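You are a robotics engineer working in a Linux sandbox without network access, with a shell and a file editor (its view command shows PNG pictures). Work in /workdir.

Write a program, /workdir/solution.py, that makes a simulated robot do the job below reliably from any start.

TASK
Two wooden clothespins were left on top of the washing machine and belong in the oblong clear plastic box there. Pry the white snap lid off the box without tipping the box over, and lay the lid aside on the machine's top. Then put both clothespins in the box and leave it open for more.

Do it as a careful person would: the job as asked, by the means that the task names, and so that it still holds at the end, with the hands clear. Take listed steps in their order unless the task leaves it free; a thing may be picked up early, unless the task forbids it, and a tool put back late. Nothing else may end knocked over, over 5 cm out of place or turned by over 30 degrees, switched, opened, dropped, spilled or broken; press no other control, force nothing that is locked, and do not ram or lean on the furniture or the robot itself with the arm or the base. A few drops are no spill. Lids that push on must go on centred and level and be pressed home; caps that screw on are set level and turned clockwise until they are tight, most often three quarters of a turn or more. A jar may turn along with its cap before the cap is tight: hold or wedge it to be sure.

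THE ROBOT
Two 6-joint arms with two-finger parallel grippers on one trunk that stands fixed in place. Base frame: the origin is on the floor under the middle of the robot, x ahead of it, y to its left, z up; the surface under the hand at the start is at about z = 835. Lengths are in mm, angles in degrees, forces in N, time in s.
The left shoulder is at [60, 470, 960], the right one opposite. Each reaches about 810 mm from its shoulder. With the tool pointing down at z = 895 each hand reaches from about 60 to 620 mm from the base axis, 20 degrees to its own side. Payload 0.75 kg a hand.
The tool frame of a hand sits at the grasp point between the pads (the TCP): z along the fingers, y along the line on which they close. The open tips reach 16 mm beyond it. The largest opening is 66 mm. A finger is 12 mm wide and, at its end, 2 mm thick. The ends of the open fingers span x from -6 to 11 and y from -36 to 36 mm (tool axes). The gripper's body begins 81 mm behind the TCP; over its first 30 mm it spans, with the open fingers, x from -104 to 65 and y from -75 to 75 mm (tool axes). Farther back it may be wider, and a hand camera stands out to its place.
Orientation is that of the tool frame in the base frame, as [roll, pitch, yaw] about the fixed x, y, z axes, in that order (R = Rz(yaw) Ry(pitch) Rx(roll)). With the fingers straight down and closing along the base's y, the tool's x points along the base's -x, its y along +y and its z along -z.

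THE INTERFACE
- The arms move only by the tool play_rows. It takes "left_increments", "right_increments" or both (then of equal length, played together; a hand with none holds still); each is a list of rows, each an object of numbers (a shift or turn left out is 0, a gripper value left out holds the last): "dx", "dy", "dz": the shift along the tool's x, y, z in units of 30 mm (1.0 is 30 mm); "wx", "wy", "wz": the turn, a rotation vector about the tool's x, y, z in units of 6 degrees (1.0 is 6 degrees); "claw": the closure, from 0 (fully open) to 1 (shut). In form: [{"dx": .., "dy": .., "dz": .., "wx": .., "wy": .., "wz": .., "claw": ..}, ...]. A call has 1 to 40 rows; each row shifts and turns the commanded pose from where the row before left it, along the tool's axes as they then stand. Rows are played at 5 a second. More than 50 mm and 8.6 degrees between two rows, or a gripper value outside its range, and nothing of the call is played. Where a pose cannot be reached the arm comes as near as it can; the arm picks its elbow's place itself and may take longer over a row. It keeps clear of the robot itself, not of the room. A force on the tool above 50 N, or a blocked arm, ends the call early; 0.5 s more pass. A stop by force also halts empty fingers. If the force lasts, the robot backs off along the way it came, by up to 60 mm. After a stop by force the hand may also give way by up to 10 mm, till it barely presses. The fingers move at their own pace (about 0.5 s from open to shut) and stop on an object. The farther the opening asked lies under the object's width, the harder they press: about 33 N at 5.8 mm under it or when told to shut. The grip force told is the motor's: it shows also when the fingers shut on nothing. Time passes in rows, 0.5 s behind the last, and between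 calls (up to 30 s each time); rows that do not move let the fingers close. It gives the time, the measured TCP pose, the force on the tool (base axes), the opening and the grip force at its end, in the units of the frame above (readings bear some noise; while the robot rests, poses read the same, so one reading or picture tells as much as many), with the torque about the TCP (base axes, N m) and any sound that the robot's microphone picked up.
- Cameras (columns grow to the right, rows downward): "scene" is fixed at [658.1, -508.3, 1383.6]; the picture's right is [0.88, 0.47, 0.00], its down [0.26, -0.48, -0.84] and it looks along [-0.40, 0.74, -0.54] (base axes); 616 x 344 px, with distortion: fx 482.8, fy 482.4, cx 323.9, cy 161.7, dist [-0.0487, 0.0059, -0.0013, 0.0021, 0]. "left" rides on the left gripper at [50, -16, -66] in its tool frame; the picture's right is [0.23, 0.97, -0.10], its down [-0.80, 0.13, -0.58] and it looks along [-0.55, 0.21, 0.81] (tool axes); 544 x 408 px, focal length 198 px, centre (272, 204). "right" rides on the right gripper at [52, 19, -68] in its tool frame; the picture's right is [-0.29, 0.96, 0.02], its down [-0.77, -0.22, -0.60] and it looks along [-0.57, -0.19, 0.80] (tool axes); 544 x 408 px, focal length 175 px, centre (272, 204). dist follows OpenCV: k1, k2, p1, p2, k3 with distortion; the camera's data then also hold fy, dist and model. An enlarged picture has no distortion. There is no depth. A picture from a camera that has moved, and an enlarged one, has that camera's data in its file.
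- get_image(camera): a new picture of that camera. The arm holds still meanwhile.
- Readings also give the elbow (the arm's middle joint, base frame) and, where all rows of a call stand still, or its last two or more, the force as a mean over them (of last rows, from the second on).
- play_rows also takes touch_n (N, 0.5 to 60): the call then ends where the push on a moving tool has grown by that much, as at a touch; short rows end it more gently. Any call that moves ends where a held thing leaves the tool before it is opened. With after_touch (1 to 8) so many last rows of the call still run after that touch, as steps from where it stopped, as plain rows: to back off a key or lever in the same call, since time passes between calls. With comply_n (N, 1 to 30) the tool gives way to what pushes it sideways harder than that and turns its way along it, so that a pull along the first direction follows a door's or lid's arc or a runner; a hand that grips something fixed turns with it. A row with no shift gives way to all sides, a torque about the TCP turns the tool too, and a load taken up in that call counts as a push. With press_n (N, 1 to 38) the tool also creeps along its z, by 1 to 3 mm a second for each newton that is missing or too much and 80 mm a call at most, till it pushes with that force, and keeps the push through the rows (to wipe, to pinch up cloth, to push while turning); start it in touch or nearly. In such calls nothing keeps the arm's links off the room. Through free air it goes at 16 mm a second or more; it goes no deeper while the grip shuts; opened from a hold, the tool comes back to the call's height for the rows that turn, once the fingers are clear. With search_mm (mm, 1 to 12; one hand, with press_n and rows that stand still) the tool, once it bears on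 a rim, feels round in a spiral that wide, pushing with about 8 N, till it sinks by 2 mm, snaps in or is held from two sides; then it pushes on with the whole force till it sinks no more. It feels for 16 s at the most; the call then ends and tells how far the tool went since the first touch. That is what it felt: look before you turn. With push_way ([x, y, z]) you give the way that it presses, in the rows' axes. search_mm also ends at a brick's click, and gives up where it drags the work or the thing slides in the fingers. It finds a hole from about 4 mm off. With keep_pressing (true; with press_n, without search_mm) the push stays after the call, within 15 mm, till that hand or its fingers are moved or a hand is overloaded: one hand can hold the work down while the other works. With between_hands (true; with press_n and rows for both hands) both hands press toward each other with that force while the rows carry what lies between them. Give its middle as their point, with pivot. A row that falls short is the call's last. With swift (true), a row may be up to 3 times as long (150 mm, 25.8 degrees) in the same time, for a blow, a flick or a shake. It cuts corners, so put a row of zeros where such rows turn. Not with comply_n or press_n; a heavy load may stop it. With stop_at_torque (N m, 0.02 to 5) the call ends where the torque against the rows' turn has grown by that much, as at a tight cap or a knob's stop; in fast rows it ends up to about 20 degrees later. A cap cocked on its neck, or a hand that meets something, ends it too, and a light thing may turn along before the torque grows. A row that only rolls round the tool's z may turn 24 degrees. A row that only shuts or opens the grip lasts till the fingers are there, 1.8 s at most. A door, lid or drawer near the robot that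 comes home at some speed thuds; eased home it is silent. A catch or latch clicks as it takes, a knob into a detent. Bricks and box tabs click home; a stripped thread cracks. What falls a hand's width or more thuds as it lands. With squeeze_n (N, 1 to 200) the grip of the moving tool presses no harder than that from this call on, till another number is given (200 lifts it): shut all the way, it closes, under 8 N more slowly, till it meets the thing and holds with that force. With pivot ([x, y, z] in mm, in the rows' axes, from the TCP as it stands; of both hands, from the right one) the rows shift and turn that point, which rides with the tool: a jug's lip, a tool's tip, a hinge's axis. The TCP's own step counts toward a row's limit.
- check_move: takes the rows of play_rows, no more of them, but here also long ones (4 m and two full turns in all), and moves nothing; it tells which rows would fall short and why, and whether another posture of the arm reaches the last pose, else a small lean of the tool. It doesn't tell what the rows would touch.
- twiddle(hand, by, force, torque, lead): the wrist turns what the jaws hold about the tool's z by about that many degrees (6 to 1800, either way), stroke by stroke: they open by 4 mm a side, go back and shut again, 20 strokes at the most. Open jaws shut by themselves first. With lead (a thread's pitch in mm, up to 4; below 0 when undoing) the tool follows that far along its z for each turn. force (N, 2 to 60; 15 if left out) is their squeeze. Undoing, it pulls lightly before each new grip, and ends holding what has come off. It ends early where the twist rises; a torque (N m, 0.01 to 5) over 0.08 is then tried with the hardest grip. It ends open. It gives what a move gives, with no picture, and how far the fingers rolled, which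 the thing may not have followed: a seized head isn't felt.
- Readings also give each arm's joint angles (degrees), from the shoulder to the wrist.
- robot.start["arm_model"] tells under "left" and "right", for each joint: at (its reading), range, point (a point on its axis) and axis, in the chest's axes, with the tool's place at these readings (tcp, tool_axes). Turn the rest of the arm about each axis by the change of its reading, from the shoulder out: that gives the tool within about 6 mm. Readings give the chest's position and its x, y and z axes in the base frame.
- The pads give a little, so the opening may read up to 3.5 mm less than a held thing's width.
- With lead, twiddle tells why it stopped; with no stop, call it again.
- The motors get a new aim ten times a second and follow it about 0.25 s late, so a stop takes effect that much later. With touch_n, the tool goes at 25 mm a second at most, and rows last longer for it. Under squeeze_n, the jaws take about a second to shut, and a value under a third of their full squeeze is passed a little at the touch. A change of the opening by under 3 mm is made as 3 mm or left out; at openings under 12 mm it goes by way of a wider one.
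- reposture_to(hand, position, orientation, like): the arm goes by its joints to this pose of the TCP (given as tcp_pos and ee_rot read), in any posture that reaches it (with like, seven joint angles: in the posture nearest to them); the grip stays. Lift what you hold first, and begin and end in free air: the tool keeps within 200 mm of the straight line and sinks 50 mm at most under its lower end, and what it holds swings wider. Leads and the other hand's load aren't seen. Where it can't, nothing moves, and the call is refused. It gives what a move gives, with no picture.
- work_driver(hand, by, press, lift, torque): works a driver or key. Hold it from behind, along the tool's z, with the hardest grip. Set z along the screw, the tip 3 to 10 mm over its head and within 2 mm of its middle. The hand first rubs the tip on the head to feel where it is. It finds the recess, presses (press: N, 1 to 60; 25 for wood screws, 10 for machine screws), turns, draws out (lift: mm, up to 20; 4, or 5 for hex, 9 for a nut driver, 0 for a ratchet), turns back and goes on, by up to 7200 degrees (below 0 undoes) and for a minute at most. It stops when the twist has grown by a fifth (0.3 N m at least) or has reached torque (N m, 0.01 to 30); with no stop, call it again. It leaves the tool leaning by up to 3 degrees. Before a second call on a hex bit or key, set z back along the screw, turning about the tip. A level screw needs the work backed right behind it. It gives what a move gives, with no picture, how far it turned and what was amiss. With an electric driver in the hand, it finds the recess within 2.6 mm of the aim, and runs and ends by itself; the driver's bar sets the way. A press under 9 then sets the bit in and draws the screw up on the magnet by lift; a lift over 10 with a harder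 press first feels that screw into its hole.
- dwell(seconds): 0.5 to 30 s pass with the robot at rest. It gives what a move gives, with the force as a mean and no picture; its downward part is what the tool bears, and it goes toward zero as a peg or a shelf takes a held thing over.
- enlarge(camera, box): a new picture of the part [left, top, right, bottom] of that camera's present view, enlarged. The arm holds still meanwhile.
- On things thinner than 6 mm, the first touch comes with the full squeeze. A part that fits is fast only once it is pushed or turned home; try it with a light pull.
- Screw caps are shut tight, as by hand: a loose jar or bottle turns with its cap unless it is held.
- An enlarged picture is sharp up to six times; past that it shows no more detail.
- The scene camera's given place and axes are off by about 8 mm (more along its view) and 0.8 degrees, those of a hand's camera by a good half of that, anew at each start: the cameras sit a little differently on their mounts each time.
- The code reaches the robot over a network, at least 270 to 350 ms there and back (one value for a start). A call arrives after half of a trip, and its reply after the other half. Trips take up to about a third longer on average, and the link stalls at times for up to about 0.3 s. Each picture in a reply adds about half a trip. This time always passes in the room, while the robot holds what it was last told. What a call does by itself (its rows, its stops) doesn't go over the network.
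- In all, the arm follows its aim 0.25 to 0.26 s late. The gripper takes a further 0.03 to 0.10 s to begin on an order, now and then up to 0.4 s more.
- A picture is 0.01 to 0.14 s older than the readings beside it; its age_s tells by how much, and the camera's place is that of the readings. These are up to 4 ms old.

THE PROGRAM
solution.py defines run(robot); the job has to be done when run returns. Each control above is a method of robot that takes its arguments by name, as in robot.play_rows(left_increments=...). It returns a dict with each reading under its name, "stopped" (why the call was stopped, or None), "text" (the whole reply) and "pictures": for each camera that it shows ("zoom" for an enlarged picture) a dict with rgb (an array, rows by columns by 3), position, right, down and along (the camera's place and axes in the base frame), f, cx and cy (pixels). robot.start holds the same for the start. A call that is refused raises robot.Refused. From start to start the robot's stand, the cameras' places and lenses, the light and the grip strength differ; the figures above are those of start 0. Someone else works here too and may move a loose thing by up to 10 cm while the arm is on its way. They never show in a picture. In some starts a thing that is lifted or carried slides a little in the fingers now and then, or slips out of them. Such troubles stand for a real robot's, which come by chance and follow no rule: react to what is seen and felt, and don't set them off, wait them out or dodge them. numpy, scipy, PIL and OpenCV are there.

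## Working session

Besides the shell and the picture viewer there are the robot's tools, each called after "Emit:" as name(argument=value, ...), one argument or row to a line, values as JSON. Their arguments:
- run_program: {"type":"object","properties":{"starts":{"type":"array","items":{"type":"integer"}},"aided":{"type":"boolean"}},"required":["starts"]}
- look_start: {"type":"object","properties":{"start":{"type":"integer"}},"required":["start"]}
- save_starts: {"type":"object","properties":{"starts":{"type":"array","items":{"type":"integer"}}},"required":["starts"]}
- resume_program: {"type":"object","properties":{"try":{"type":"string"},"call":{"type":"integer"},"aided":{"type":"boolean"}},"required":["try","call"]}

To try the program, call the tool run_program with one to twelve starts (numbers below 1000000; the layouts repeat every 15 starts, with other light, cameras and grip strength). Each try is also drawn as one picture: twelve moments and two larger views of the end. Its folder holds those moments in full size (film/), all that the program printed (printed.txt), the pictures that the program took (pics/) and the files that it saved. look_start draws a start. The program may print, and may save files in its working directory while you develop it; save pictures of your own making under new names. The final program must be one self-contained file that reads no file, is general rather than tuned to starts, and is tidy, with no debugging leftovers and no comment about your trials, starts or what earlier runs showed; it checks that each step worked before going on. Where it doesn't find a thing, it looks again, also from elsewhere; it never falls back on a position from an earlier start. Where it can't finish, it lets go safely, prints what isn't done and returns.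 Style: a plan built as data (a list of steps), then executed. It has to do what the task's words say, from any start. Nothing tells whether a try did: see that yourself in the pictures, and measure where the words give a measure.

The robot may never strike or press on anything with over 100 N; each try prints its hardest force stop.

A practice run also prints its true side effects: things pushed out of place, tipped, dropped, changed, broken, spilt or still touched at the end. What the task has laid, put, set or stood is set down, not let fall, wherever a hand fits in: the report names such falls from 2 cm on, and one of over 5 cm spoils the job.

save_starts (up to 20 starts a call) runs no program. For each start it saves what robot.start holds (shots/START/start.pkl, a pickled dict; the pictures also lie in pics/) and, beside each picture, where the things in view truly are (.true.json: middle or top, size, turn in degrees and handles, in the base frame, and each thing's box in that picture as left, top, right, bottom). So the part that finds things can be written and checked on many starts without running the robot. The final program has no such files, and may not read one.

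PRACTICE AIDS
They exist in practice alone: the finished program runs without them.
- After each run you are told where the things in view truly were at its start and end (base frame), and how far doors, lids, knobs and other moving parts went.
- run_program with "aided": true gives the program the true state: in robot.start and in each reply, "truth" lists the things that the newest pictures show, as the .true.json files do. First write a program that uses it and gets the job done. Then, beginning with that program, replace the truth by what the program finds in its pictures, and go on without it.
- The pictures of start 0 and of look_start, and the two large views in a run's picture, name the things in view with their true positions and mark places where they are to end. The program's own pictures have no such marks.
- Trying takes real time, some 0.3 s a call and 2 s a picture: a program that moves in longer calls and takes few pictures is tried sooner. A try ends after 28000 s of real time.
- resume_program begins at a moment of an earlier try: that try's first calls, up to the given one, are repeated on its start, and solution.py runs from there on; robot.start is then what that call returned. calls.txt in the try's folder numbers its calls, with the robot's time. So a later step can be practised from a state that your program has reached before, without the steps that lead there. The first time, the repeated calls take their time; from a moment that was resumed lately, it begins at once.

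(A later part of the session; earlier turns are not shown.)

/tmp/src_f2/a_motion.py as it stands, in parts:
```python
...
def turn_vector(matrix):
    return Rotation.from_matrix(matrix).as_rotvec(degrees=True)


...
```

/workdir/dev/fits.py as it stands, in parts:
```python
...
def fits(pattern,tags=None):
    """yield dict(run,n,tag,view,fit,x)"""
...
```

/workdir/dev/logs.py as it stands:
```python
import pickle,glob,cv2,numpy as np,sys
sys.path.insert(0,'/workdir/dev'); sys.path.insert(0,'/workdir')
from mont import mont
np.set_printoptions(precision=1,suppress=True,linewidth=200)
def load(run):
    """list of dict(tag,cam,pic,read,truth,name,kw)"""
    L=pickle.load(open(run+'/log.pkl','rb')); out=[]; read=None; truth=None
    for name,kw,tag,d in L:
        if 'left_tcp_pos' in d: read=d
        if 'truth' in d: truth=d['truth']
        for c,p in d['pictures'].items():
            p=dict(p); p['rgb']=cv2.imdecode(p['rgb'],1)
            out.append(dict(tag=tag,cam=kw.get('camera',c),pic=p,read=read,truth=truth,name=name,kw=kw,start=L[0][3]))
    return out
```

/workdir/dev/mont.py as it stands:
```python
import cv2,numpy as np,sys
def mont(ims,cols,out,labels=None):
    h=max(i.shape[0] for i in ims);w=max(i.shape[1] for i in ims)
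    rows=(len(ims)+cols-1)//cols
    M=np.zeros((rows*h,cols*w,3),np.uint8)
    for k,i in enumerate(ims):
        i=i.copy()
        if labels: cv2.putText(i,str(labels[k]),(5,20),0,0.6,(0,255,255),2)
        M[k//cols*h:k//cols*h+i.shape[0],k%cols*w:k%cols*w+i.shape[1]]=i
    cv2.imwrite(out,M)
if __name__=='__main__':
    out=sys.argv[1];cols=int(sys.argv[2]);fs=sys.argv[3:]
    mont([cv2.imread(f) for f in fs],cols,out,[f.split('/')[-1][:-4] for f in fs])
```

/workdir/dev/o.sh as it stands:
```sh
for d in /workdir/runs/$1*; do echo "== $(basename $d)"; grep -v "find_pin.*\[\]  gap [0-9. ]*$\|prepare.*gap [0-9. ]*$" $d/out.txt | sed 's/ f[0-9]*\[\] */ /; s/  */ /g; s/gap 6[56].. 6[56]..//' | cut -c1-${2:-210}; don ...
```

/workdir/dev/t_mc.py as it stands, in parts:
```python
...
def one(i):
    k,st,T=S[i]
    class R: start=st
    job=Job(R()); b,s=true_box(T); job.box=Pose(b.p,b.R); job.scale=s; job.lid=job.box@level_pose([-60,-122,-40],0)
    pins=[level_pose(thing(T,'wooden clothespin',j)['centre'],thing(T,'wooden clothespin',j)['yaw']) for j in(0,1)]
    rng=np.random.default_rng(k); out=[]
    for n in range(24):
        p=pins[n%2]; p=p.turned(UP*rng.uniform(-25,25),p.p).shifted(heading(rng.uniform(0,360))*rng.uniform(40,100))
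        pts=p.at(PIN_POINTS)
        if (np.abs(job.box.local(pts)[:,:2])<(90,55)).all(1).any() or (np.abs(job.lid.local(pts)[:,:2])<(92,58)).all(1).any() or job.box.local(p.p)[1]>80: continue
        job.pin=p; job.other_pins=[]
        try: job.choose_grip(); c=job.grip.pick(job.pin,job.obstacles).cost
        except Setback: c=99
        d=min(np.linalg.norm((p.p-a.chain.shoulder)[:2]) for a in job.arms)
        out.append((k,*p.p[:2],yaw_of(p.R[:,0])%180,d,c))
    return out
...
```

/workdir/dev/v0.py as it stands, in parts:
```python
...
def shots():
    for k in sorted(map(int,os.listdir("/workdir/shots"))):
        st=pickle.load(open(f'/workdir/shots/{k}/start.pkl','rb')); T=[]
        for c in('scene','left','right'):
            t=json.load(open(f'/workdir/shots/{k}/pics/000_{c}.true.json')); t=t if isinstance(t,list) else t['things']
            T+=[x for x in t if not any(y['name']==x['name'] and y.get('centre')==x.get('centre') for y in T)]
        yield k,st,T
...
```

```bash
cd /workdir; for s in 312 302; do echo == $s; sh dev/o.sh 033_start$s 230; done; cat dev/fits.py; cat dev/v0.py
```

```text
== 312
== 033_start312
#3-3 t0 find_box f2[0.78]  
#4-3 t0 choose_spot [ -40. -122. 0.]  
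#4-5 t13 close_in f3[0.8]  box[480,-64,880]y93t0 lid[480,-64,908]y93t0 !! the left hand's camera does not see it where it was
#8-8 t30 find_box f4[0.71]  
#9-8 t30 choose_spot [ -40. -122. 0.]  
#9-14 t46 close_in f5[0.82, 0.75, 0.81, 0.74]  
#15-16 t54 hold_box [0.978, 0.992, 0.992] gap 66.0 46.5 box[481,-63,880]y93t0 lid[481,-63,908]y93t0 
#17-44 t105 pry f9[0.75, 0.77, 0.76, 0.77] gap 66.0 46.5 ['pop'] box[482,-64,880]y93t0 lid[483,-66,920]y92t8 
#45-44 t105 retake_lid gap 66.0 46.5 
#45-46 t108 lift_lid f13[0.54, 0.82] box_s=1.0 slope=8.0 gap 66.0 46.5 box[478,-64,880]y91t0 lid[480,-78,949]y92t12 
#47-50 t120 lay_lid_aside  box[478,-64,880]y91t0 lid[607,-97,869]y92t0 
#51-53 t128 check_lid_aside f15[0.87, 0.71]  
#54-55 t128 find_open_box f17[0.86, 0.72]  
#56-56 t128 find_pin  
#57-56 t128 choose_grip left 48 30 0 19  
#57-60 t148 straddle_pin f19[89]  box[478,-64,880]y91t0 pin[467,173,858]y95t0 pin[605,119,858]y-166t0 !! the hand's camera does not see it where it was
#62-63 t157 find_open_box f20[0.86, 0.73]  
#64-64 t157 find_pin  
#65-64 t157 choose_grip left 48 30 0 19  
#65-87 t197 straddle_pin f22[91, 99, 87] touch=7.0 touch=-2.2 gap 38.7 65.7 
#88-91 t203 pick_pin overh=17.0 gap 12.3 65.7 box[478,-64,880]y91t0 pin[461,171,978]y92t3 pin[605,119,858]y-166t0 
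#92-97 t218 carry_pin f25[0.59, 0.57, 0.59] gap 12.2 65.7 
#98-103 t234 stow_pin  box[481,-71,880]y90t0 pin[496,-76,862]y98t0 pin[605,119,858]y-166t0 
#104-104 t234 check_pin_in_box wood_=0.74  
#105-107 t240 find_open_box f28[0.86, 0.71]  
#108-108 t240 find_pin  
#109-108 t240 choose_grip left 48 30 1 22  
#109-130 t274 straddle_pin f30[148, 149, 118, 135] touch=30.0 touch=-1.9 gap 41.1 65.7 
#131-134 t280 pick_pin overh=27.0 gap 12.3 65.7 box[481,-71,880]y90t0 pin[496,-76,862]y98t0 pin[606,117,974]y-166t4 
#135-138 t293 carry_pin f34[0.58, 0.54] gap 12.3 65.7 
#139-144 t309 stow_pin  box[487,-70,880]y96t0 pin[511,-74,862]y94t0 pin[495,-77,862]y96t0 
#145-145 t309 check_pin_in_box wood_=1.58  
#146-146 t315 park  
== 302
== 033_start302
#3-3 t0 find_box f2[0.8]  
#4-3 t0 choose_spot [ -40. -122. 0.]  
#4-9 t20 close_in f3[0.8, 0.66, 0.82, 0.67]  
#10-11 t29 hold_box [1.029, 1.017, 1.029] gap 65.9 48.0 box[434,-130,887]y85t0 lid[434,-130,915]y85t0 
#12-18 t43 pry f7[0.8] gap 65.9 48.0 ['pop'] box[436,-131,887]y85t0 lid[436,-131,920]y85t3 
#19-18 t43 retake_lid gap 65.9 48.0 
#19-20 t47 lift_lid f8[0.58, 0.67] box_s=1.0 slope=6.0 gap 65.9 48.0 box[434,-130,887]y85t0 lid[434,-141,960]y85t7 
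#21-24 t59 lay_lid_aside  box[434,-130,887]y85t0 lid[555,-181,875]y86t0 
#25-28 t68 check_lid_aside f10[0.87, 0.53, 0.48]  
#29-30 t68 find_open_box f13[0.88, 0.56]  
#31-31 t68 find_pin  
#32-31 t68 choose_grip right 64 16 11 9  
#32-33 t84 straddle_pin f15[76]  box[434,-130,887]y85t0 pin[488,38,864]y85t0 pin[573,15,864]y-179t0 !! the hand does not reach it
#35-36 t89 find_open_box f16[0.88, 0.56]  
#37-39 t97 find_pin  
#40-39 t97 choose_grip right 80 30 0 5  
#40-42 t107 straddle_pin  box[434,-130,887]y85t0 pin[488,38,864]y85t0 pin[573,15,864]y-179t0 !! the hand's camera does not see it where it was
#44-45 t112 find_open_box f18[0.88, 0.57]  
#46-46 t112 find_pin  
#47-46 t112 choose_grip right 64 16 11 9  
#47-48 t123 straddle_pin f20[65]  box[434,-130,887]y85t0 pin[488,38,864]y85t0 pin[573,15,864]y-179t0 !! the hand does not reach it
#50-51 t128 find_open_box f21[0.88, 0.57]  
#52-52 t128 find_pin  
#53-52 t128 choose_grip right 72 30 19 6  
#53-54 t139 straddle_pin f23[52]  box[434,-130,887]y85t0 pin[488,38,864]y85t0 pin[573,15,864]y-179t0 !! the hand does not reach it
#56-57 t144 find_open_box f24[0.88, 0.57]  
#58-60 t152 find_pin  
#61-60 t152 choose_grip right 88 30 0 7  
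#61-63 t162 straddle_pin  box[434,-130,887]y85t0 pin[488,38,864]y85t0 pin[573,15,864]y-179t0 !! the hand's camera does not see it where it was
from v0 import *
import glob
def fits(pattern,tags=None):
    """yield dict(run,n,tag,view,fit,x)"""
    for run in sorted(r for p in pattern.split() for r in glob.glob('/workdir/runs/'+p)):
        if not os.path.exists(run+'/log.pkl'): continue
        n=0
        for x in load(run):
            for f in x['kw'].get('fits',[]):
                n+=1
                if tags and x['tag'] not in tags: continue
                v=View(x['pic']); v.camera=Pose(*f['camera']); v.hidden=cv2.imdecode(f['hidden'],0)
                yield dict(run=run.split('/')[-1],n=n-1,tag=x['tag'],view=v,pose=Pose(*f['pose']),guess=Pose(*f['guess']),doubt=Doubt(*f['doubt']),match=f['match'],tries=f['tries'],shape=[Part(*p) for p in f['shape']],x=x,cam=x['cam'])
import sys; sys.path.insert(0,'/workdir/dev')
from logs import *
import time,json
for _f in('a_motion','b_vision','c_shapes'): exec(open(f'/workdir/src/{_f}.py').read())
def ring(length,width,radius,height):
    angles=np.radians(np.add.outer([0,90,180,270],np.linspace(0,90,6)))
    corners=np.array([[1,1],[-1,1],[-1,-1],[1,-1]])*(length/2-radius,width/2-radius)
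    xy=corners[:,None]+radius*np.stack([np.cos(angles),np.sin(angles)],-1)
    return np.c_[xy.reshape(-1,2),np.full(24,height)]
def draw(view,shape,pose,im=None,col=(0,0,255),s=1):
    if im is None: im=cv2.resize(view.rgb[:,:,::-1].astype(np.uint8),None,fx=s,fy=s,interpolation=cv2.INTER_CUBIC)
    l=outline(view,shape,pose)
    for p in l.pixels: cv2.circle(im,tuple(np.round(((p+.5)*s-.5)*16).astype(int)),12,col,-1,cv2.LINE_AA,4)
    return im
def thing(T,name,k=0): return [t for t in T if t['name']==name and 'centre' in t][k]
def true_box(T):
    lid=thing(T,'lid'); b=thing(T,'food box'); s=(lid['size'][0]+b['size'][0]+lid['size'][1]+b['size'][1])/(162+155+93+86)
    c=(np.array(lid['centre'])+b['centre'])/2; c[2]=np.mean([b['foot_top_z'][0],b['centre'][2]-29*s,b['foot_top_z'][1]-58*s])
    return level_pose(c,b['yaw']),s
def readpose(read,side): return Pose(np.array(read[side+'_tcp_pos'],float),Rotation.from_euler('xyz',read[side+'_ee_rot'],degrees=True).as_matrix())
import os
def shots():
    for k in sorted(map(int,os.listdir("/workdir/shots"))):
        st=pickle.load(open(f'/workdir/shots/{k}/start.pkl','rb')); T=[]
        for c in('scene','left','right'):
            t=json.load(open(f'/workdir/shots/{k}/pics/000_{c}.true.json')); t=t if isinstance(t,list) else t['things']
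            T+=[x for x in t if not any(y['name']==x['name'] and y.get('centre')==x.get('centre') for y in T)]
        yield k,st,T
def fakezoom(p,box):
    h,w=p['rgb'].shape[:2]; l,t,r,b=box; z=w/(r-l); K=np.array([[p['f'],0,p['cx']-.5],[0,p.get('fy',p['f']),p['cy']-.5],[0,0,1]])
    q={k:v for k,v in p.items() if k not in('dist','fy')}; q['f']=p['f']*z; q['cx']=(p['cx']-l)*z; q['cy']=(p['cy']-t)*z
    m=cv2.initUndistortRectifyMap(K,np.array(p.get('dist',np.zeros(5))),None,np.array([[q['f'],0,q['cx']-.5],[0,q['f'],q['cy']-.5],[0,0,1]]),(w,h),cv2.CV_32FC1)
    q['rgb']=cv2.remap(p['rgb'],*m,cv2.INTER_CUBIC); return q
```

```bash
cd /workdir; for s in 304 310 313; do echo == $s; sh dev/o.sh 033_start$s 230 | grep -v -E "prepare_hands|choose_spot|retake|find_pin"; done
```

```text
== 304
== 033_start304
#3-3 t0 find_box f2[0.82]  
#4-9 t21 close_in f3[0.82, 0.67, 0.78, 0.72]  
#10-11 t29 hold_box [0.976, 0.99, 0.99] gap 66.0 46.0 box[403,-51,873]y85t0 lid[403,-51,900]y85t0 
#12-32 t70 pry f7[0.75, 0.82, 0.81] gap 66.0 46.0 ['pop'] box[402,-50,873]y86t0 lid[403,-63,926]y85t21 
#33-34 t73 lift_lid f10[0.41, 0.64] box_s=1.0 slope=14.0 gap 66.0 46.0 box[402,-50,873]y86t0 lid[400,-78,966]y85t25 
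#35-38 t85 lay_lid_aside  box[402,-50,873]y86t0 lid[521,-120,862]y86t0 
#39-45 t102 check_lid_aside f12[0.76, 0.42, 0.44, 0.96, 0.64]  
#46-49 t108 find_open_box f17[0.76, 0.43, 0.46]  
#51-50 t108 choose_grip left 64 30 0 9  
#51-63 t137 straddle_pin f20[106, 105] touch=0.64 gap 40.8 65.8 
#64-67 t143 pick_pin overh=26.0 gap 12.2 65.8 box[402,-50,873]y86t0 pin[455,119,972]y84t3 pin[538,118,851]y178t0 
#68-71 t152 carry_pin f22[0.61, 0.64] gap 12.2 65.8 
#72-77 t167 stow_pin  box[402,-51,873]y87t0 pin[406,-56,855]y86t0 pin[538,118,851]y178t0 
#78-78 t167 check_pin_in_box wood_=0.96  
#79-82 t173 find_open_box f24[0.77, 0.43, 0.45]  
#84-83 t173 choose_grip right 80 30 0 5  
#84-85 t186 straddle_pin  box[402,-51,873]y87t0 pin[406,-56,855]y86t0 pin[538,118,851]y178t0 !! the hand's camera does not see it where it was
#87-89 t192 find_open_box f27[0.77, 0.43, 0.46]  
#91-90 t192 choose_grip right 88 30 0 7  
#91-92 t205 straddle_pin  box[402,-51,873]y87t0 pin[406,-56,855]y86t0 pin[538,118,851]y178t0 !! the hand's camera does not see it where it was
#94-99 t220 find_open_box f30[0.78, 0.44, 0.44, 0.96, 0.63]  
#102-101 t226 choose_grip left 72 30 0 7  
#102-114 t246 straddle_pin f35[97, 99] touch=-4.0 gap 40.6 65.8 
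#115-118 t252 pick_pin overh=20.0 gap 12.2 65.8 box[402,-51,873]y87t0 pin[406,-56,855]y86t0 pin[536,121,962]y177t2 
#119-122 t262 carry_pin f37[0.61, 0.63] gap 12.2 65.8 
#123-128 t277 stow_pin  box[402,-51,873]y87t0 pin[405,-62,855]y86t0 pin[402,-58,867]y87t3 
#129-129 t277 check_pin_in_box wood_=1.26  
#130-130 t283 park  
== 310
== 033_start310
#3-3 t0 find_box f2[0.64]  
#4-9 t21 close_in f3[0.7, 0.73, 0.78, 0.72]  
#10-11 t28 hold_box [1.007, 0.999, 1.007] gap 66.0 46.5 box[455,-100,875]y86t0 lid[455,-100,902]y86t0 
#12-18 t42 pry f7[0.73] gap 66.0 46.5 ['pop'] box[456,-100,874]y86t0 lid[456,-101,907]y86t4 
#19-20 t46 lift_lid f8[0.61, 0.82] box_s=1.0 slope=8.0 gap 66.0 46.5 box[453,-100,874]y85t0 lid[454,-114,944]y86t8 
#21-24 t59 lay_lid_aside  box[453,-100,874]y85t0 lid[583,-102,863]y85t0 
#25-27 t68 check_lid_aside f10[0.85, 0.73]  
#28-29 t68 find_open_box f12[0.85, 0.74]  
#31-30 t68 choose_grip left 48 30 0 15  
#31-43 t98 straddle_pin f14[127, 131] touch=1.86 gap 41.2 65.5 
#44-47 t104 pick_pin overh=33.0 gap 12.2 65.5 box[453,-100,874]y85t0 pin[508,71,969]y87t2 pin[605,56,852]y-176t0 
#48-51 t113 carry_pin f16[0.62, 0.64] gap 12.2 65.5 
#52-57 t130 stow_pin  box[452,-102,874]y86t0 pin[456,-118,856]y82t0 pin[605,56,852]y-176t0 
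#58-58 t130 check_pin_in_box wood_=0.78  
#59-61 t137 find_open_box f18[0.85, 0.73]  
#63-62 t137 choose_grip left 57 30 0 16  
#63-79 t165 straddle_pin f20[92, 90] touch=-10.0  box[452,-102,874]y86t0 pin[456,-118,856]y82t0 pin[598,2,852]y-168t0 !! the hand's camera does not see it where it was
#81-82 t171 find_open_box f22[0.85, 0.73]  
#84-83 t171 choose_grip left 64 16 11 21  
#84-109 t212 straddle_pin f24[97, 96, 83] touch=11.0 touch=-2.9 gap 30.5 65.5 
#110-111 t220 pick_pin gap 0.0 65.5 box[452,-102,874]y86t0 pin[456,-118,856]y82t0 pin[598,2,852]y-170t0 !! the fingers do not hold the clothespin
#115-116 t228 find_open_box f27[0.85, 0.73] gap 6.0 65.5 
#118-117 t228 choose_grip left 52 30 7 16 gap 6.0 65.5 
#118-120 t239 straddle_pin f29[94]  box[452,-102,874]y86t0 pin[456,-118,856]y82t0 pin[598,2,852]y-170t0 !! the hand does not reach it
#122-123 t244 find_open_box f30[0.85, 0.72]  
#125-124 t244 choose_grip left 57 30 9 16  
#125-154 t291 straddle_pin f32[94, 95, 84] touch=7.0 touch=-1.5 gap 31.0 65.5 
#155-155 t292 pick_pin gap 0.0 65.5 box[450,-102,874]y85t0 pin[455,-118,856]y82t0 pin[625,11,852]y-154t0 !! the fingers do not hold the clothespin
#159-160 t301 find_open_box f35[0.62, 0.76] gap 4.5 65.5 
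#162-161 t301 choose_grip left 64 16 22 21 gap 4.5 65.5 
#162-177 t330 straddle_pin f37[95, 93] touch=-0.23 gap 31.2 65.5 
#178-181 t336 pick_pin overh=32.0 gap 12.5 65.5 box[450,-102,874]y85t0 pin[455,-118,856]y82t0 pin[617,22,963]y-151t19 
#182-185 t348 carry_pin f39[0.63, 0.59] gap 12.5 65.5 
#186-191 t363 stow_pin  box[449,-99,874]y89t0 pin[454,-115,856]y87t0 pin[472,-104,856]y88t0 
#192-192 t363 check_pin_in_box wood_=1.45  
#193-193 t369 park  
== 313
== 033_start313
#3-3 t0 find_box f2[0.5]  
#4-9 t21 close_in f3[0.67, 0.6, 0.8, 0.7]  
#10-11 t29 hold_box [0.988, 0.989, 0.989] gap 66.0 46.5 box[462,-64,875]y97t0 lid[462,-64,903]y97t0 
#12-18 t43 pry f7[0.78] gap 66.0 46.5 ['pop'] box[461,-62,875]y97t0 lid[461,-62,908]y97t3 
#19-20 t46 lift_lid f8[0.64, 0.87] box_s=1.0 slope=7.0 gap 66.0 46.5 box[459,-63,875]y98t0 lid[462,-76,944]y97t7 
#21-24 t59 lay_lid_aside  box[459,-63,875]y98t0 lid[581,-49,864]y98t0 
#25-28 t69 check_lid_aside f10[0.76, 0.68]  
#29-30 t69 find_open_box f12[0.77, 0.71]  
#32-31 t69 choose_grip left 52 30 0 12  
#32-44 t100 straddle_pin f14[100, 105] touch=-2.06 gap 38.7 65.7 
#45-48 t106 pick_pin overh=20.0 gap 12.3 65.7 box[459,-63,875]y98t0 pin[478,112,974]y94t1 pin[580,114,853]y173t0 
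#49-52 t115 carry_pin f16[0.67, 0.65] gap 12.2 65.7 
#53-58 t132 stow_pin  box[459,-63,875]y98t0 pin[472,-60,857]y90t0 pin[580,114,853]y173t0 
#59-59 t132 check_pin_in_box wood_=0.82  
#60-62 t137 find_open_box f18[0.76, 0.67]  
#64-63 t137 choose_grip left 52 30 0 12  
#64-67 t149 straddle_pin f20[111]  box[459,-63,875]y98t0 pin[472,-60,857]y90t0 pin[537,70,853]y173t0 !! the hand's camera does not see it where it was
#69-70 t155 find_open_box f21[0.77, 0.68]  
#72-71 t155 choose_grip left 52 30 1 12  
#72-83 t178 straddle_pin f23[112, 112] touch=4.0 gap 40.6 65.7 
#84-87 t184 pick_pin overh=25.0 gap 12.3 65.7 box[459,-63,875]y98t0 pin[472,-60,857]y90t0 pin[536,74,972]y174t14 
#88-91 t196 carry_pin f25[0.65, 0.62] gap 12.3 65.7 
#92-97 t213 stow_pin  box[460,-67,875]y99t0 pin[475,-63,857]y96t0 pin[457,-76,857]y94t0 
#98-98 t213 check_pin_in_box wood_=1.45  
#99-99 t219 park  
```

```bash
cd /workdir/dev; cat logs.py; cat > t_a.py <<'E'
from fits import *
np.set_printoptions(precision=1,suppress=True,linewidth=200)
for f in fits('033_start312',['find_box','close_in']):
    print(f['n'],f['tag'],f['cam'],round(f['match'],2),f['pose'].p,f['pose'].p-f['guess'].p,turn_vector(f['pose'].R@f['guess'].R.T))
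ims=[]
for r in('033_start302','033_start304'):
  for i,x in enumerate(load('/workdir/runs/'+r)):
    if x['tag']=='find_pin' and x.get('pic') is not None:
        fn=f'/tmp/fp_{r[-3:]}_{i}.png'; cv2.imwrite(fn,x['pic']['rgb'][:,:,::-1]); ims.append(fn)
print(ims)
os.system('python mont.py /tmp/m.png 3 '+' '.join(ims[:4]+ims[7:12]))
E
python t_a.py
```

```text
import pickle,glob,cv2,numpy as np,sys
sys.path.insert(0,'/workdir/dev'); sys.path.insert(0,'/workdir')
from mont import mont
np.set_printoptions(precision=1,suppress=True,linewidth=200)
def load(run):
    """list of dict(tag,cam,pic,read,truth,name,kw)"""
    L=pickle.load(open(run+'/log.pkl','rb')); out=[]; read=None; truth=None
    for name,kw,tag,d in L:
        if 'left_tcp_pos' in d: read=d
        if 'truth' in d: truth=d['truth']
        for c,p in d['pictures'].items():
            p=dict(p); p['rgb']=cv2.imdecode(p['rgb'],1)
            out.append(dict(tag=tag,cam=kw.get('camera',c),pic=p,read=read,truth=truth,name=name,kw=kw,start=L[0][3]))
    return out
2 find_box scene 0.78 [514.4 -38.4 845.2] [64.4 -8.4  0.2] [ 0.2 -0.1  2.6]
3 close_in left 0.8 [457.5 -59.5 809.7] [-56.8 -21.2 -35.4] [ 5.3 -2.4 -2.9]
4 find_box scene 0.71 [513.6 -40.8 847.7] [ 63.6 -10.8   2.7] [ 0.2 -0.   3.1]
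5 close_in left 0.82 [458.9 -59.1 810.1] [-54.6 -18.3 -37.7] [ 5.3 -2.4 -3.2]
6 close_in right 0.75 [479.2 -63.9 851.5] [-34.4 -23.1   3.8] [ 0.7 -2.2  3. ]
7 close_in left 0.81 [450.8 -71.3 824.6] [ -8.2 -12.2  14.6] [-1.1 -0.4 -1.8]
8 close_in right 0.74 [477.  -62.1 854.2] [-2.2  1.8  2.7] [0.5 0.1 0.2]
['/tmp/fp_302_17.png', '/tmp/fp_302_21.png', '/tmp/fp_302_22.png', '/tmp/fp_302_26.png', '/tmp/fp_302_30.png', '/tmp/fp_302_34.png', '/tmp/fp_302_35.png', '/tmp/fp_304_22.png', '/tmp/fp_304_33.png', '/tmp/fp_304_38.png', '/tmp/fp_304_45.png']
```

View /tmp/m.png

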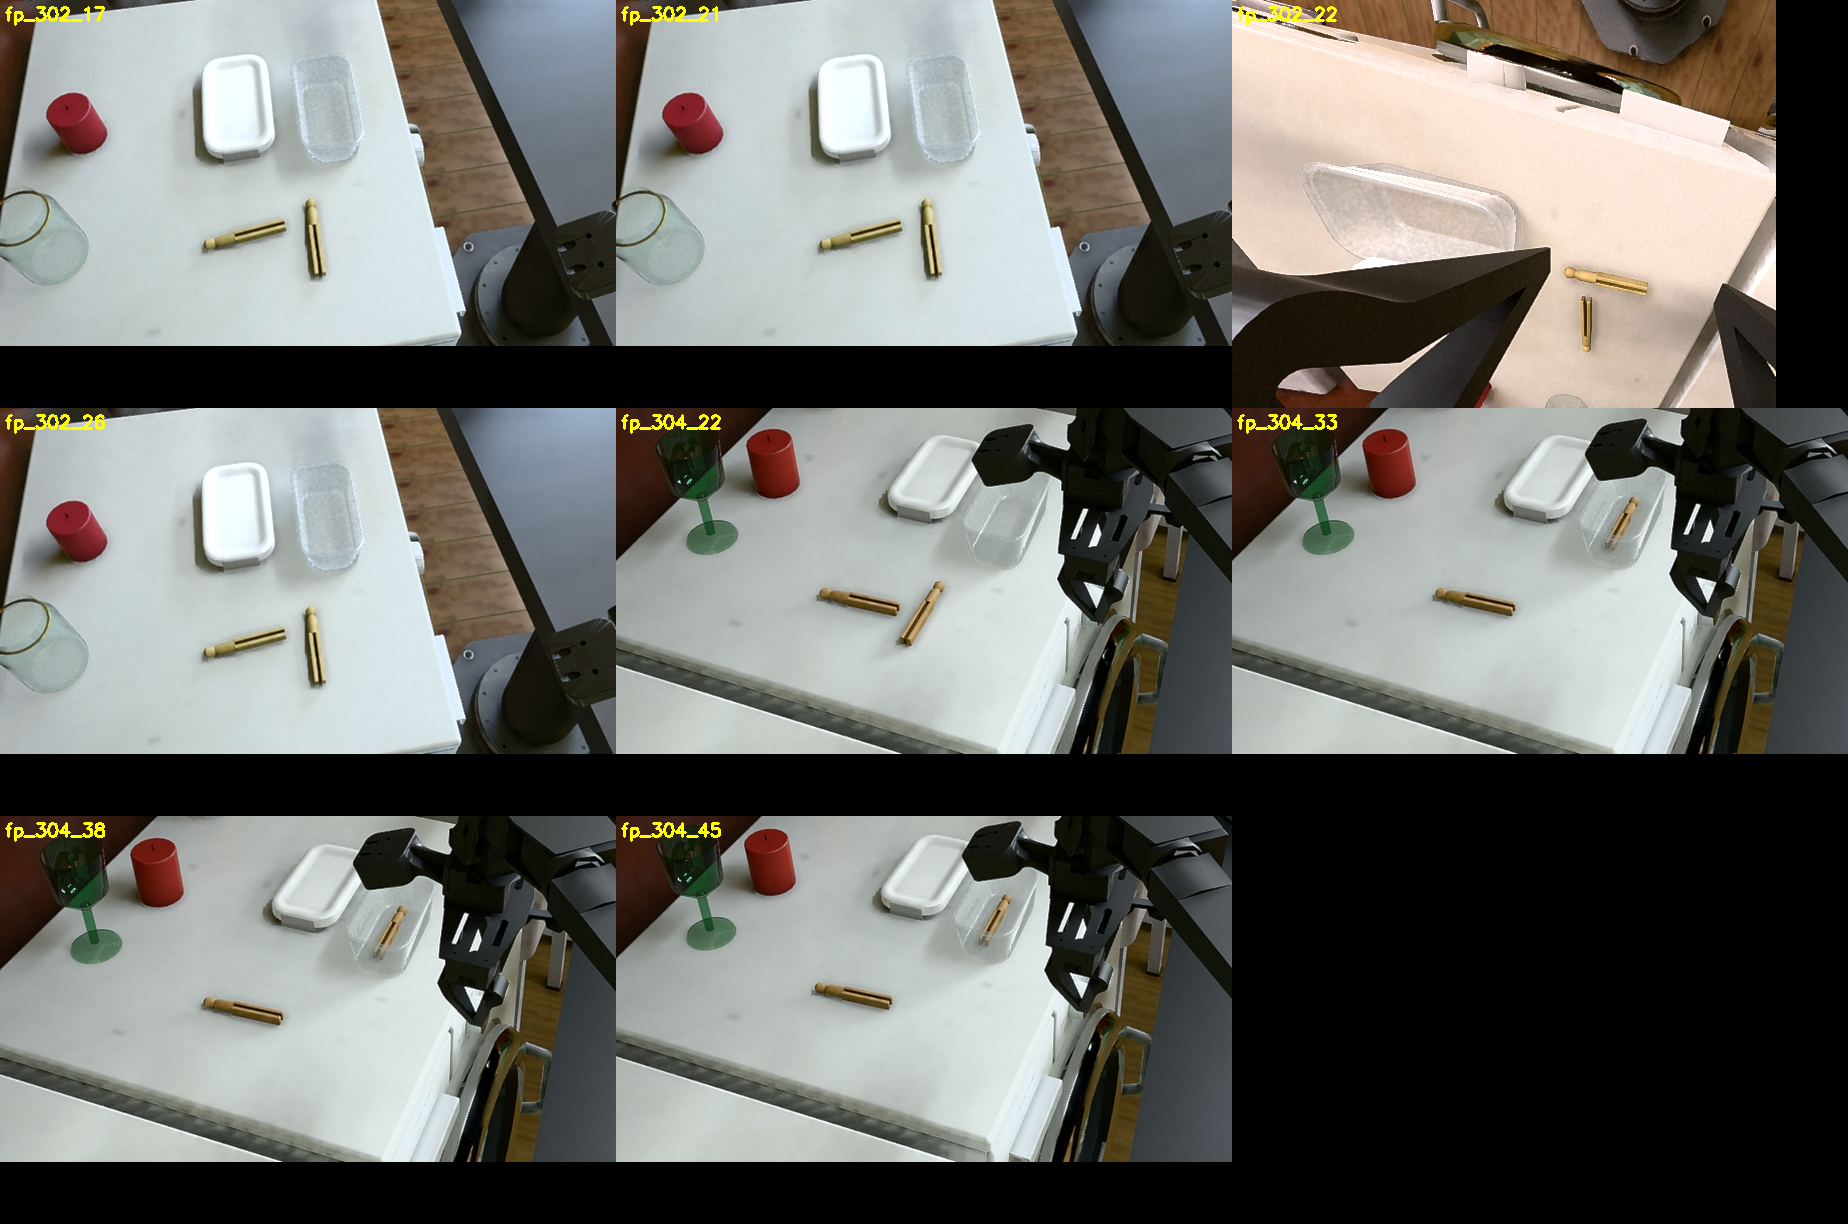

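Emit:
save_starts(
  starts=[302,304,312,5000,5002,5003,5004,5005,5007,5008,5010,5011,5012,5013,5014,5015,5017,5018,5019,5020],
)

```text
shots/302: start.pkl, pics/000_scene.true.json, pics/000_right.true.json, pics/000_left.true.json
shots/304: start.pkl, pics/000_scene.true.json, pics/000_right.true.json, pics/000_left.true.json
shots/312: start.pkl, pics/000_scene.true.json, pics/000_right.true.json, pics/000_left.true.json
shots/5000: start.pkl, pics/000_scene.true.json, pics/000_right.true.json, pics/000_left.true.json
shots/5002: start.pkl, pics/000_scene.true.json, pics/000_right.true.json, pics/000_left.true.json
shots/5003: start.pkl, pics/000_scene.true.json, pics/000_right.true.json, pics/000_left.true.json
shots/5004: start.pkl, pics/000_scene.true.json, pics/000_right.true.json, pics/000_left.true.json
shots/5005: start.pkl, pics/000_scene.true.json, pics/000_right.true.json, pics/000_left.true.json
shots/5007: start.pkl, pics/000_scene.true.json, pics/000_right.true.json, pics/000_left.true.json
shots/5008: start.pkl, pics/000_scene.true.json, pics/000_right.true.json, pics/000_left.true.json
shots/5010: start.pkl, pics/000_scene.true.json, pics/000_right.true.json, pics/000_left.true.json
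shots/5011: start.pkl, pics/000_scene.true.json, pics/000_right.true.json, pics/000_left.true.json
shots/5012: start.pkl, pics/000_scene.true.json, pics/000_right.true.json, pics/000_left.true.json
shots/5013: start.pkl, pics/000_scene.true.json, pics/000_right.true.json, pics/000_left.true.json
shots/5014: start.pkl, pics/000_scene.true.json, pics/000_right.true.json, pics/000_left.true.json
shots/5015: start.pkl, pics/000_scene.true.json, pics/000_right.true.json, pics/000_left.true.json
shots/5017: start.pkl, pics/000_scene.true.json, pics/000_right.true.json, pics/000_left.true.json
shots/5018: start.pkl, pics/000_scene.true.json, pics/000_right.true.json, pics/000_left.true.json
shots/5019: start.pkl, pics/000_scene.true.json, pics/000_right.true.json, pics/000_left.true.json
shots/5020: start.pkl, pics/000_scene.true.json, pics/000_right.true.json, pics/000_left.true.json
```

```bash
cd /workdir/runs/033_start304; python /workdir/dev/mont.py /tmp/m.png 3 fit13.jpg fit14.jpg fit18.jpg fit19.jpg fit25.jpg fit26.jpg
```

```text
(no output)
```

View /tmp/m.png

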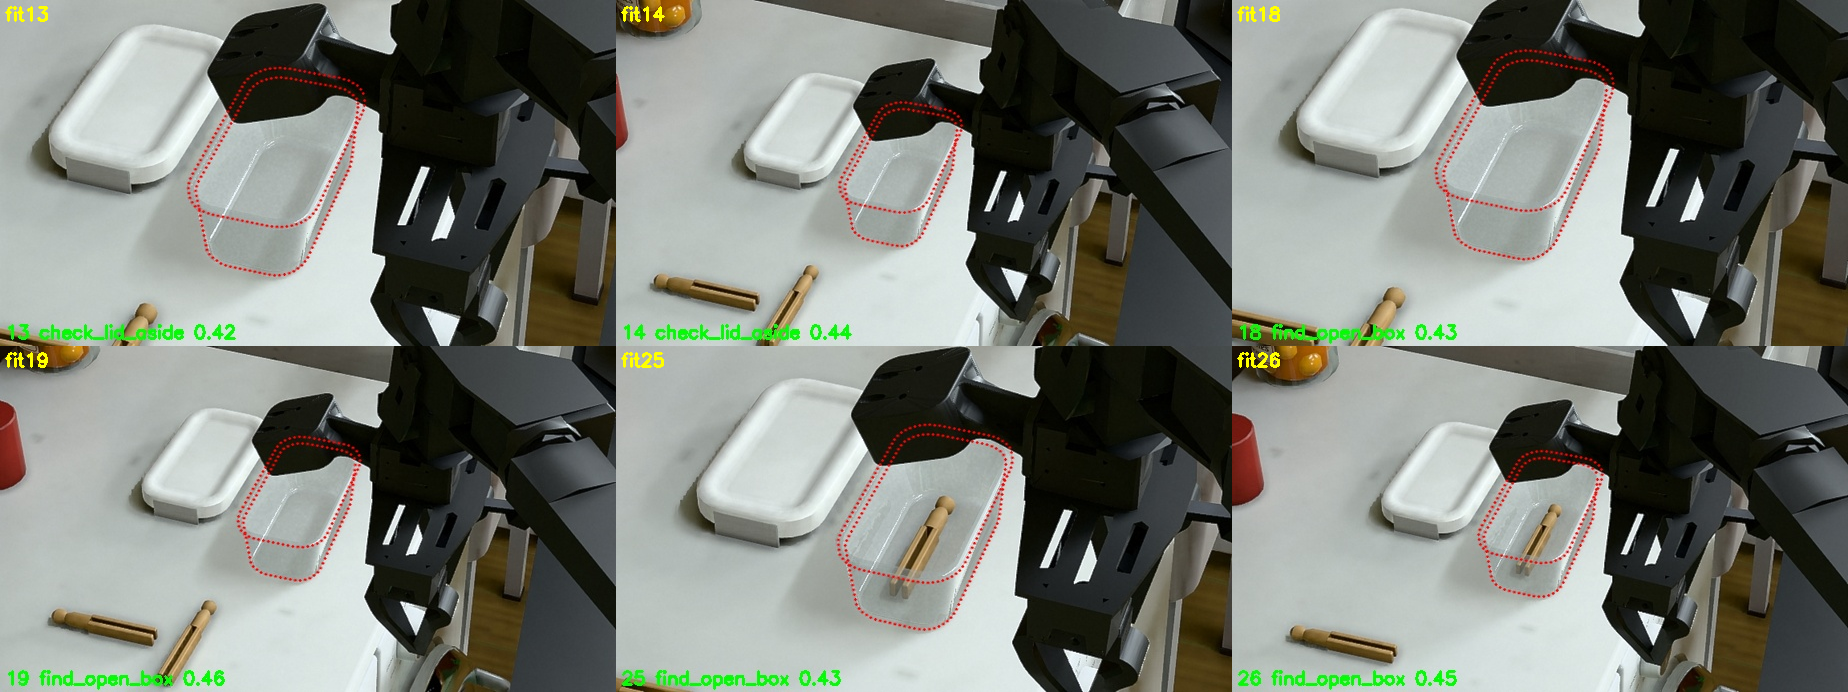

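Emit:
save_starts(
  starts=[5022,5023,5025,5026,5027,5028,5029,5030,5032,5033,5034,5035,5037,5038,5040,5041,5042,5043,5044,5045],
)

```text
shots/5022: start.pkl, pics/000_scene.true.json, pics/000_right.true.json, pics/000_left.true.json
shots/5023: start.pkl, pics/000_scene.true.json, pics/000_right.true.json, pics/000_left.true.json
shots/5025: start.pkl, pics/000_scene.true.json, pics/000_right.true.json, pics/000_left.true.json
shots/5026: start.pkl, pics/000_scene.true.json, pics/000_right.true.json, pics/000_left.true.json
shots/5027: start.pkl, pics/000_scene.true.json, pics/000_right.true.json, pics/000_left.true.json
shots/5028: start.pkl, pics/000_scene.true.json, pics/000_right.true.json, pics/000_left.true.json
shots/5029: start.pkl, pics/000_scene.true.json, pics/000_right.true.json, pics/000_left.true.json
shots/5030: start.pkl, pics/000_scene.true.json, pics/000_right.true.json, pics/000_left.true.json
shots/5032: start.pkl, pics/000_scene.true.json, pics/000_right.true.json, pics/000_left.true.json
shots/5033: start.pkl, pics/000_scene.true.json, pics/000_right.true.json, pics/000_left.true.json
shots/5034: start.pkl, pics/000_scene.true.json, pics/000_right.true.json, pics/000_left.true.json
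shots/5035: start.pkl, pics/000_scene.true.json, pics/000_right.true.json, pics/000_left.true.json
shots/5037: start.pkl, pics/000_scene.true.json, pics/000_right.true.json, pics/000_left.true.json
shots/5038: start.pkl, pics/000_scene.true.json, pics/000_right.true.json, pics/000_left.true.json
shots/5040: start.pkl, pics/000_scene.true.json, pics/000_right.true.json, pics/000_left.true.json
shots/5041: start.pkl, pics/000_scene.true.json, pics/000_right.true.json, pics/000_left.true.json
shots/5042: start.pkl, pics/000_scene.true.json, pics/000_right.true.json, pics/000_left.true.json
shots/5043: start.pkl, pics/000_scene.true.json, pics/000_right.true.json, pics/000_left.true.json
shots/5044: start.pkl, pics/000_scene.true.json, pics/000_right.true.json, pics/000_left.true.json
shots/5045: start.pkl, pics/000_scene.true.json, pics/000_right.true.json, pics/000_left.true.json
```

Emit:
save_starts(
  starts=[5047,5048,5049,5050,5052,5053,5055,5056,5057,5058,5059,5060,5062,5063,5064,5065,5067,5068,5070,5071],
)

```text
shots/5047: start.pkl, pics/000_scene.true.json, pics/000_right.true.json, pics/000_left.true.json
shots/5048: start.pkl, pics/000_scene.true.json, pics/000_right.true.json, pics/000_left.true.json
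shots/5049: start.pkl, pics/000_scene.true.json, pics/000_right.true.json, pics/000_left.true.json
shots/5050: start.pkl, pics/000_scene.true.json, pics/000_right.true.json, pics/000_left.true.json
shots/5052: start.pkl, pics/000_scene.true.json, pics/000_right.true.json, pics/000_left.true.json
shots/5053: start.pkl, pics/000_scene.true.json, pics/000_right.true.json, pics/000_left.true.json
shots/5055: start.pkl, pics/000_scene.true.json, pics/000_right.true.json, pics/000_left.true.json
shots/5056: start.pkl, pics/000_scene.true.json, pics/000_right.true.json, pics/000_left.true.json
shots/5057: start.pkl, pics/000_scene.true.json, pics/000_right.true.json, pics/000_left.true.json
shots/5058: start.pkl, pics/000_scene.true.json, pics/000_right.true.json, pics/000_left.true.json
shots/5059: start.pkl, pics/000_scene.true.json, pics/000_right.true.json, pics/000_left.true.json
shots/5060: start.pkl, pics/000_scene.true.json, pics/000_right.true.json, pics/000_left.true.json
shots/5062: start.pkl, pics/000_scene.true.json, pics/000_right.true.json, pics/000_left.true.json
shots/5063: start.pkl, pics/000_scene.true.json, pics/000_right.true.json, pics/000_left.true.json
shots/5064: start.pkl, pics/000_scene.true.json, pics/000_right.true.json, pics/000_left.true.json
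shots/5065: start.pkl, pics/000_scene.true.json, pics/000_right.true.json, pics/000_left.true.json
shots/5067: start.pkl, pics/000_scene.true.json, pics/000_right.true.json, pics/000_left.true.json
shots/5068: start.pkl, pics/000_scene.true.json, pics/000_right.true.json, pics/000_left.true.json
shots/5070: start.pkl, pics/000_scene.true.json, pics/000_right.true.json, pics/000_left.true.json
shots/5071: start.pkl, pics/000_scene.true.json, pics/000_right.true.json, pics/000_left.true.json
```

Emit:
save_starts(
  starts=[5072,5073,5074,5075,5076,5077,5078,5079,5080,5081,5082,5083,5084,5085,5086,5087,5088,5089,5090,5091],
)

```text
shots/5072: start.pkl, pics/000_scene.true.json, pics/000_right.true.json, pics/000_left.true.json
shots/5073: start.pkl, pics/000_scene.true.json, pics/000_right.true.json, pics/000_left.true.json
shots/5074: start.pkl, pics/000_scene.true.json, pics/000_right.true.json, pics/000_left.true.json
shots/5075: start.pkl, pics/000_scene.true.json, pics/000_right.true.json, pics/000_left.true.json
shots/5076: start.pkl, pics/000_scene.true.json, pics/000_right.true.json, pics/000_left.true.json
shots/5077: start.pkl, pics/000_scene.true.json, pics/000_right.true.json, pics/000_left.true.json
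shots/5078: start.pkl, pics/000_scene.true.json, pics/000_right.true.json, pics/000_left.true.json
shots/5079: start.pkl, pics/000_scene.true.json, pics/000_right.true.json, pics/000_left.true.json
shots/5080: start.pkl, pics/000_scene.true.json, pics/000_right.true.json, pics/000_left.true.json
shots/5081: start.pkl, pics/000_scene.true.json, pics/000_right.true.json, pics/000_left.true.json
shots/5082: start.pkl, pics/000_scene.true.json, pics/000_right.true.json, pics/000_left.true.json
shots/5083: start.pkl, pics/000_scene.true.json, pics/000_right.true.json, pics/000_left.true.json
shots/5084: start.pkl, pics/000_scene.true.json, pics/000_right.true.json, pics/000_left.true.json
shots/5085: start.pkl, pics/000_scene.true.json, pics/000_right.true.json, pics/000_left.true.json
shots/5086: start.pkl, pics/000_scene.true.json, pics/000_right.true.json, pics/000_left.true.json
shots/5087: start.pkl, pics/000_scene.true.json, pics/000_right.true.json, pics/000_left.true.json
shots/5088: start.pkl, pics/000_scene.true.json, pics/000_right.true.json, pics/000_left.true.json
shots/5089: start.pkl, pics/000_scene.true.json, pics/000_right.true.json, pics/000_left.true.json
shots/5090: start.pkl, pics/000_scene.true.json, pics/000_right.true.json, pics/000_left.true.json
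shots/5091: start.pkl, pics/000_scene.true.json, pics/000_right.true.json, pics/000_left.true.json
```

Emit:
save_starts(
  starts=[5092,5093,5094,5095,5096,5097,5098,5099,5100,5101,5102,5103,5104,5105,5106,5107,5108,5109,5110,5111],
)

```text
shots/5092: start.pkl, pics/000_scene.true.json, pics/000_right.true.json, pics/000_left.true.json
shots/5093: start.pkl, pics/000_scene.true.json, pics/000_right.true.json, pics/000_left.true.json
shots/5094: start.pkl, pics/000_scene.true.json, pics/000_right.true.json, pics/000_left.true.json
shots/5095: start.pkl, pics/000_scene.true.json, pics/000_right.true.json, pics/000_left.true.json
shots/5096: start.pkl, pics/000_scene.true.json, pics/000_right.true.json, pics/000_left.true.json
shots/5097: start.pkl, pics/000_scene.true.json, pics/000_right.true.json, pics/000_left.true.json
shots/5098: start.pkl, pics/000_scene.true.json, pics/000_right.true.json, pics/000_left.true.json
shots/5099: start.pkl, pics/000_scene.true.json, pics/000_right.true.json, pics/000_left.true.json
shots/5100: start.pkl, pics/000_scene.true.json, pics/000_right.true.json, pics/000_left.true.json
shots/5101: start.pkl, pics/000_scene.true.json, pics/000_right.true.json, pics/000_left.true.json
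shots/5102: start.pkl, pics/000_scene.true.json, pics/000_right.true.json, pics/000_left.true.json
shots/5103: start.pkl, pics/000_scene.true.json, pics/000_right.true.json, pics/000_left.true.json
shots/5104: start.pkl, pics/000_scene.true.json, pics/000_right.true.json, pics/000_left.true.json
shots/5105: start.pkl, pics/000_scene.true.json, pics/000_right.true.json, pics/000_left.true.json
shots/5106: start.pkl, pics/000_scene.true.json, pics/000_right.true.json, pics/000_left.true.json
shots/5107: start.pkl, pics/000_scene.true.json, pics/000_right.true.json, pics/000_left.true.json
shots/5108: start.pkl, pics/000_scene.true.json, pics/000_right.true.json, pics/000_left.true.json
shots/5109: start.pkl, pics/000_scene.true.json, pics/000_right.true.json, pics/000_left.true.json
shots/5110: start.pkl, pics/000_scene.true.json, pics/000_right.true.json, pics/000_left.true.json
shots/5111: start.pkl, pics/000_scene.true.json, pics/000_right.true.json, pics/000_left.true.json
```

Emit:
save_starts(
  starts=[5112,5113,5114,5115,5116,5117,5118,5119,5120,5121,5122,5123,5124,5125,5126,5127,5128,5129,5130,5131],
)

```text
shots/5112: start.pkl, pics/000_scene.true.json, pics/000_right.true.json, pics/000_left.true.json
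shots/5113: start.pkl, pics/000_scene.true.json, pics/000_right.true.json, pics/000_left.true.json
shots/5114: start.pkl, pics/000_scene.true.json, pics/000_right.true.json, pics/000_left.true.json
shots/5115: start.pkl, pics/000_scene.true.json, pics/000_right.true.json, pics/000_left.true.json
shots/5116: start.pkl, pics/000_scene.true.json, pics/000_right.true.json, pics/000_left.true.json
shots/5117: start.pkl, pics/000_scene.true.json, pics/000_right.true.json, pics/000_left.true.json
shots/5118: start.pkl, pics/000_scene.true.json, pics/000_right.true.json, pics/000_left.true.json
shots/5119: start.pkl, pics/000_scene.true.json, pics/000_right.true.json, pics/000_left.true.json
shots/5120: start.pkl, pics/000_scene.true.json, pics/000_right.true.json, pics/000_left.true.json
shots/5121: start.pkl, pics/000_scene.true.json, pics/000_right.true.json, pics/000_left.true.json
shots/5122: start.pkl, pics/000_scene.true.json, pics/000_right.true.json, pics/000_left.true.json
shots/5123: start.pkl, pics/000_scene.true.json, pics/000_right.true.json, pics/000_left.true.json
shots/5124: start.pkl, pics/000_scene.true.json, pics/000_right.true.json, pics/000_left.true.json
shots/5125: start.pkl, pics/000_scene.true.json, pics/000_right.true.json, pics/000_left.true.json
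shots/5126: start.pkl, pics/000_scene.true.json, pics/000_right.true.json, pics/000_left.true.json
shots/5127: start.pkl, pics/000_scene.true.json, pics/000_right.true.json, pics/000_left.true.json
shots/5128: start.pkl, pics/000_scene.true.json, pics/000_right.true.json, pics/000_left.true.json
shots/5129: start.pkl, pics/000_scene.true.json, pics/000_right.true.json, pics/000_left.true.json
shots/5130: start.pkl, pics/000_scene.true.json, pics/000_right.true.json, pics/000_left.true.json
shots/5131: start.pkl, pics/000_scene.true.json, pics/000_right.true.json, pics/000_left.true.json
```

```bash
cd /workdir/dev
python - <<'E'
import json
print(json.load(open('/workdir/shots/302/pics/000_scene.true.json')).__repr__()[:900])
E
cat > t_b.py <<'E'
from fits import *
crops=[];rows=[]
for k,st,T in shots():
    for c in('scene','left'):
        t=json.load(open(f'/workdir/shots/{k}/pics/000_{c}.true.json')); t=t if isinstance(t,list) else t['things']
        ps=[x for x in t if x['name']=='wooden clothespin']
        if c!='scene': continue
        key=[q for q in ps[0] if 'box' in q][0] if ps else None
        if not ps: print(k,'no pins'); continue
        b=np.array([p[key] for p in ps]); cx,cy=(b[:,0].min()+b[:,2].max())/2,(b[:,1].min()+b[:,3].max())/2
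        im=cv2.getRectSubPix(np.ascontiguousarray(st['pictures'][c]['rgb']),(130,80),(cx,cy))[:,:,::-1].copy()
        cv2.putText(im,str(k),(1,10),0,0.35,(255,0,0),1); crops.append(im)
while len(crops)%12: crops.append(crops[0]*0)
cv2.imwrite('/tmp/m.png',np.vstack([np.hstack(crops[i:i+12]) for i in range(0,len(crops),12)]))
E
python t_b.py
```

```text
{'time_s': 0.0, 'things': [{'name': 'food box', 'centre': [434.0, -131.0, 887.0], 'size': [159.0, 88.0, 59.0], 'yaw': 85.0, 'tilt': 0, 'foot_top_z': [857.0, 916.0], 'box': [265, 203, 302, 215]}, {'name': 'wooden clothespin', 'centre': [488.0, 38.0, 864.0], 'size': [103.0, 14.0, 14.0], 'yaw': 85.0, 'tilt': 0, 'foot_top_z': [857.0, 871.0], 'box': [263, 239, 278, 296]}, {'name': 'wooden clothespin', 'centre': [573.0, 15.0, 864.0], 'size': [103.0, 14.0, 14.0], 'yaw': -179.0, 'tilt': 0, 'foot_top_z': [857.0, 871.0], 'box': [191, 254, 250, 276]}, {'name': 'lid', 'centre': [434.0, -131.0, 915.0], 'size': [166.0, 96.0, 16.0], 'yaw': 85.0, 'tilt': 0, 'foot_top_z': [907.0, 923.0], 'box': [250, 131, 309, 212]}, {'name': 'washing machine soap drawer', 'centre': [418.0, 77.0, 777.0], 'handles': [[314.0, 90.0, 758.0]], 'moves': 'slides', 'axis': [-1.0, 0.08, 0.0], 'now': 0.0, 'shut_open': [0.0, 200.0]
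```

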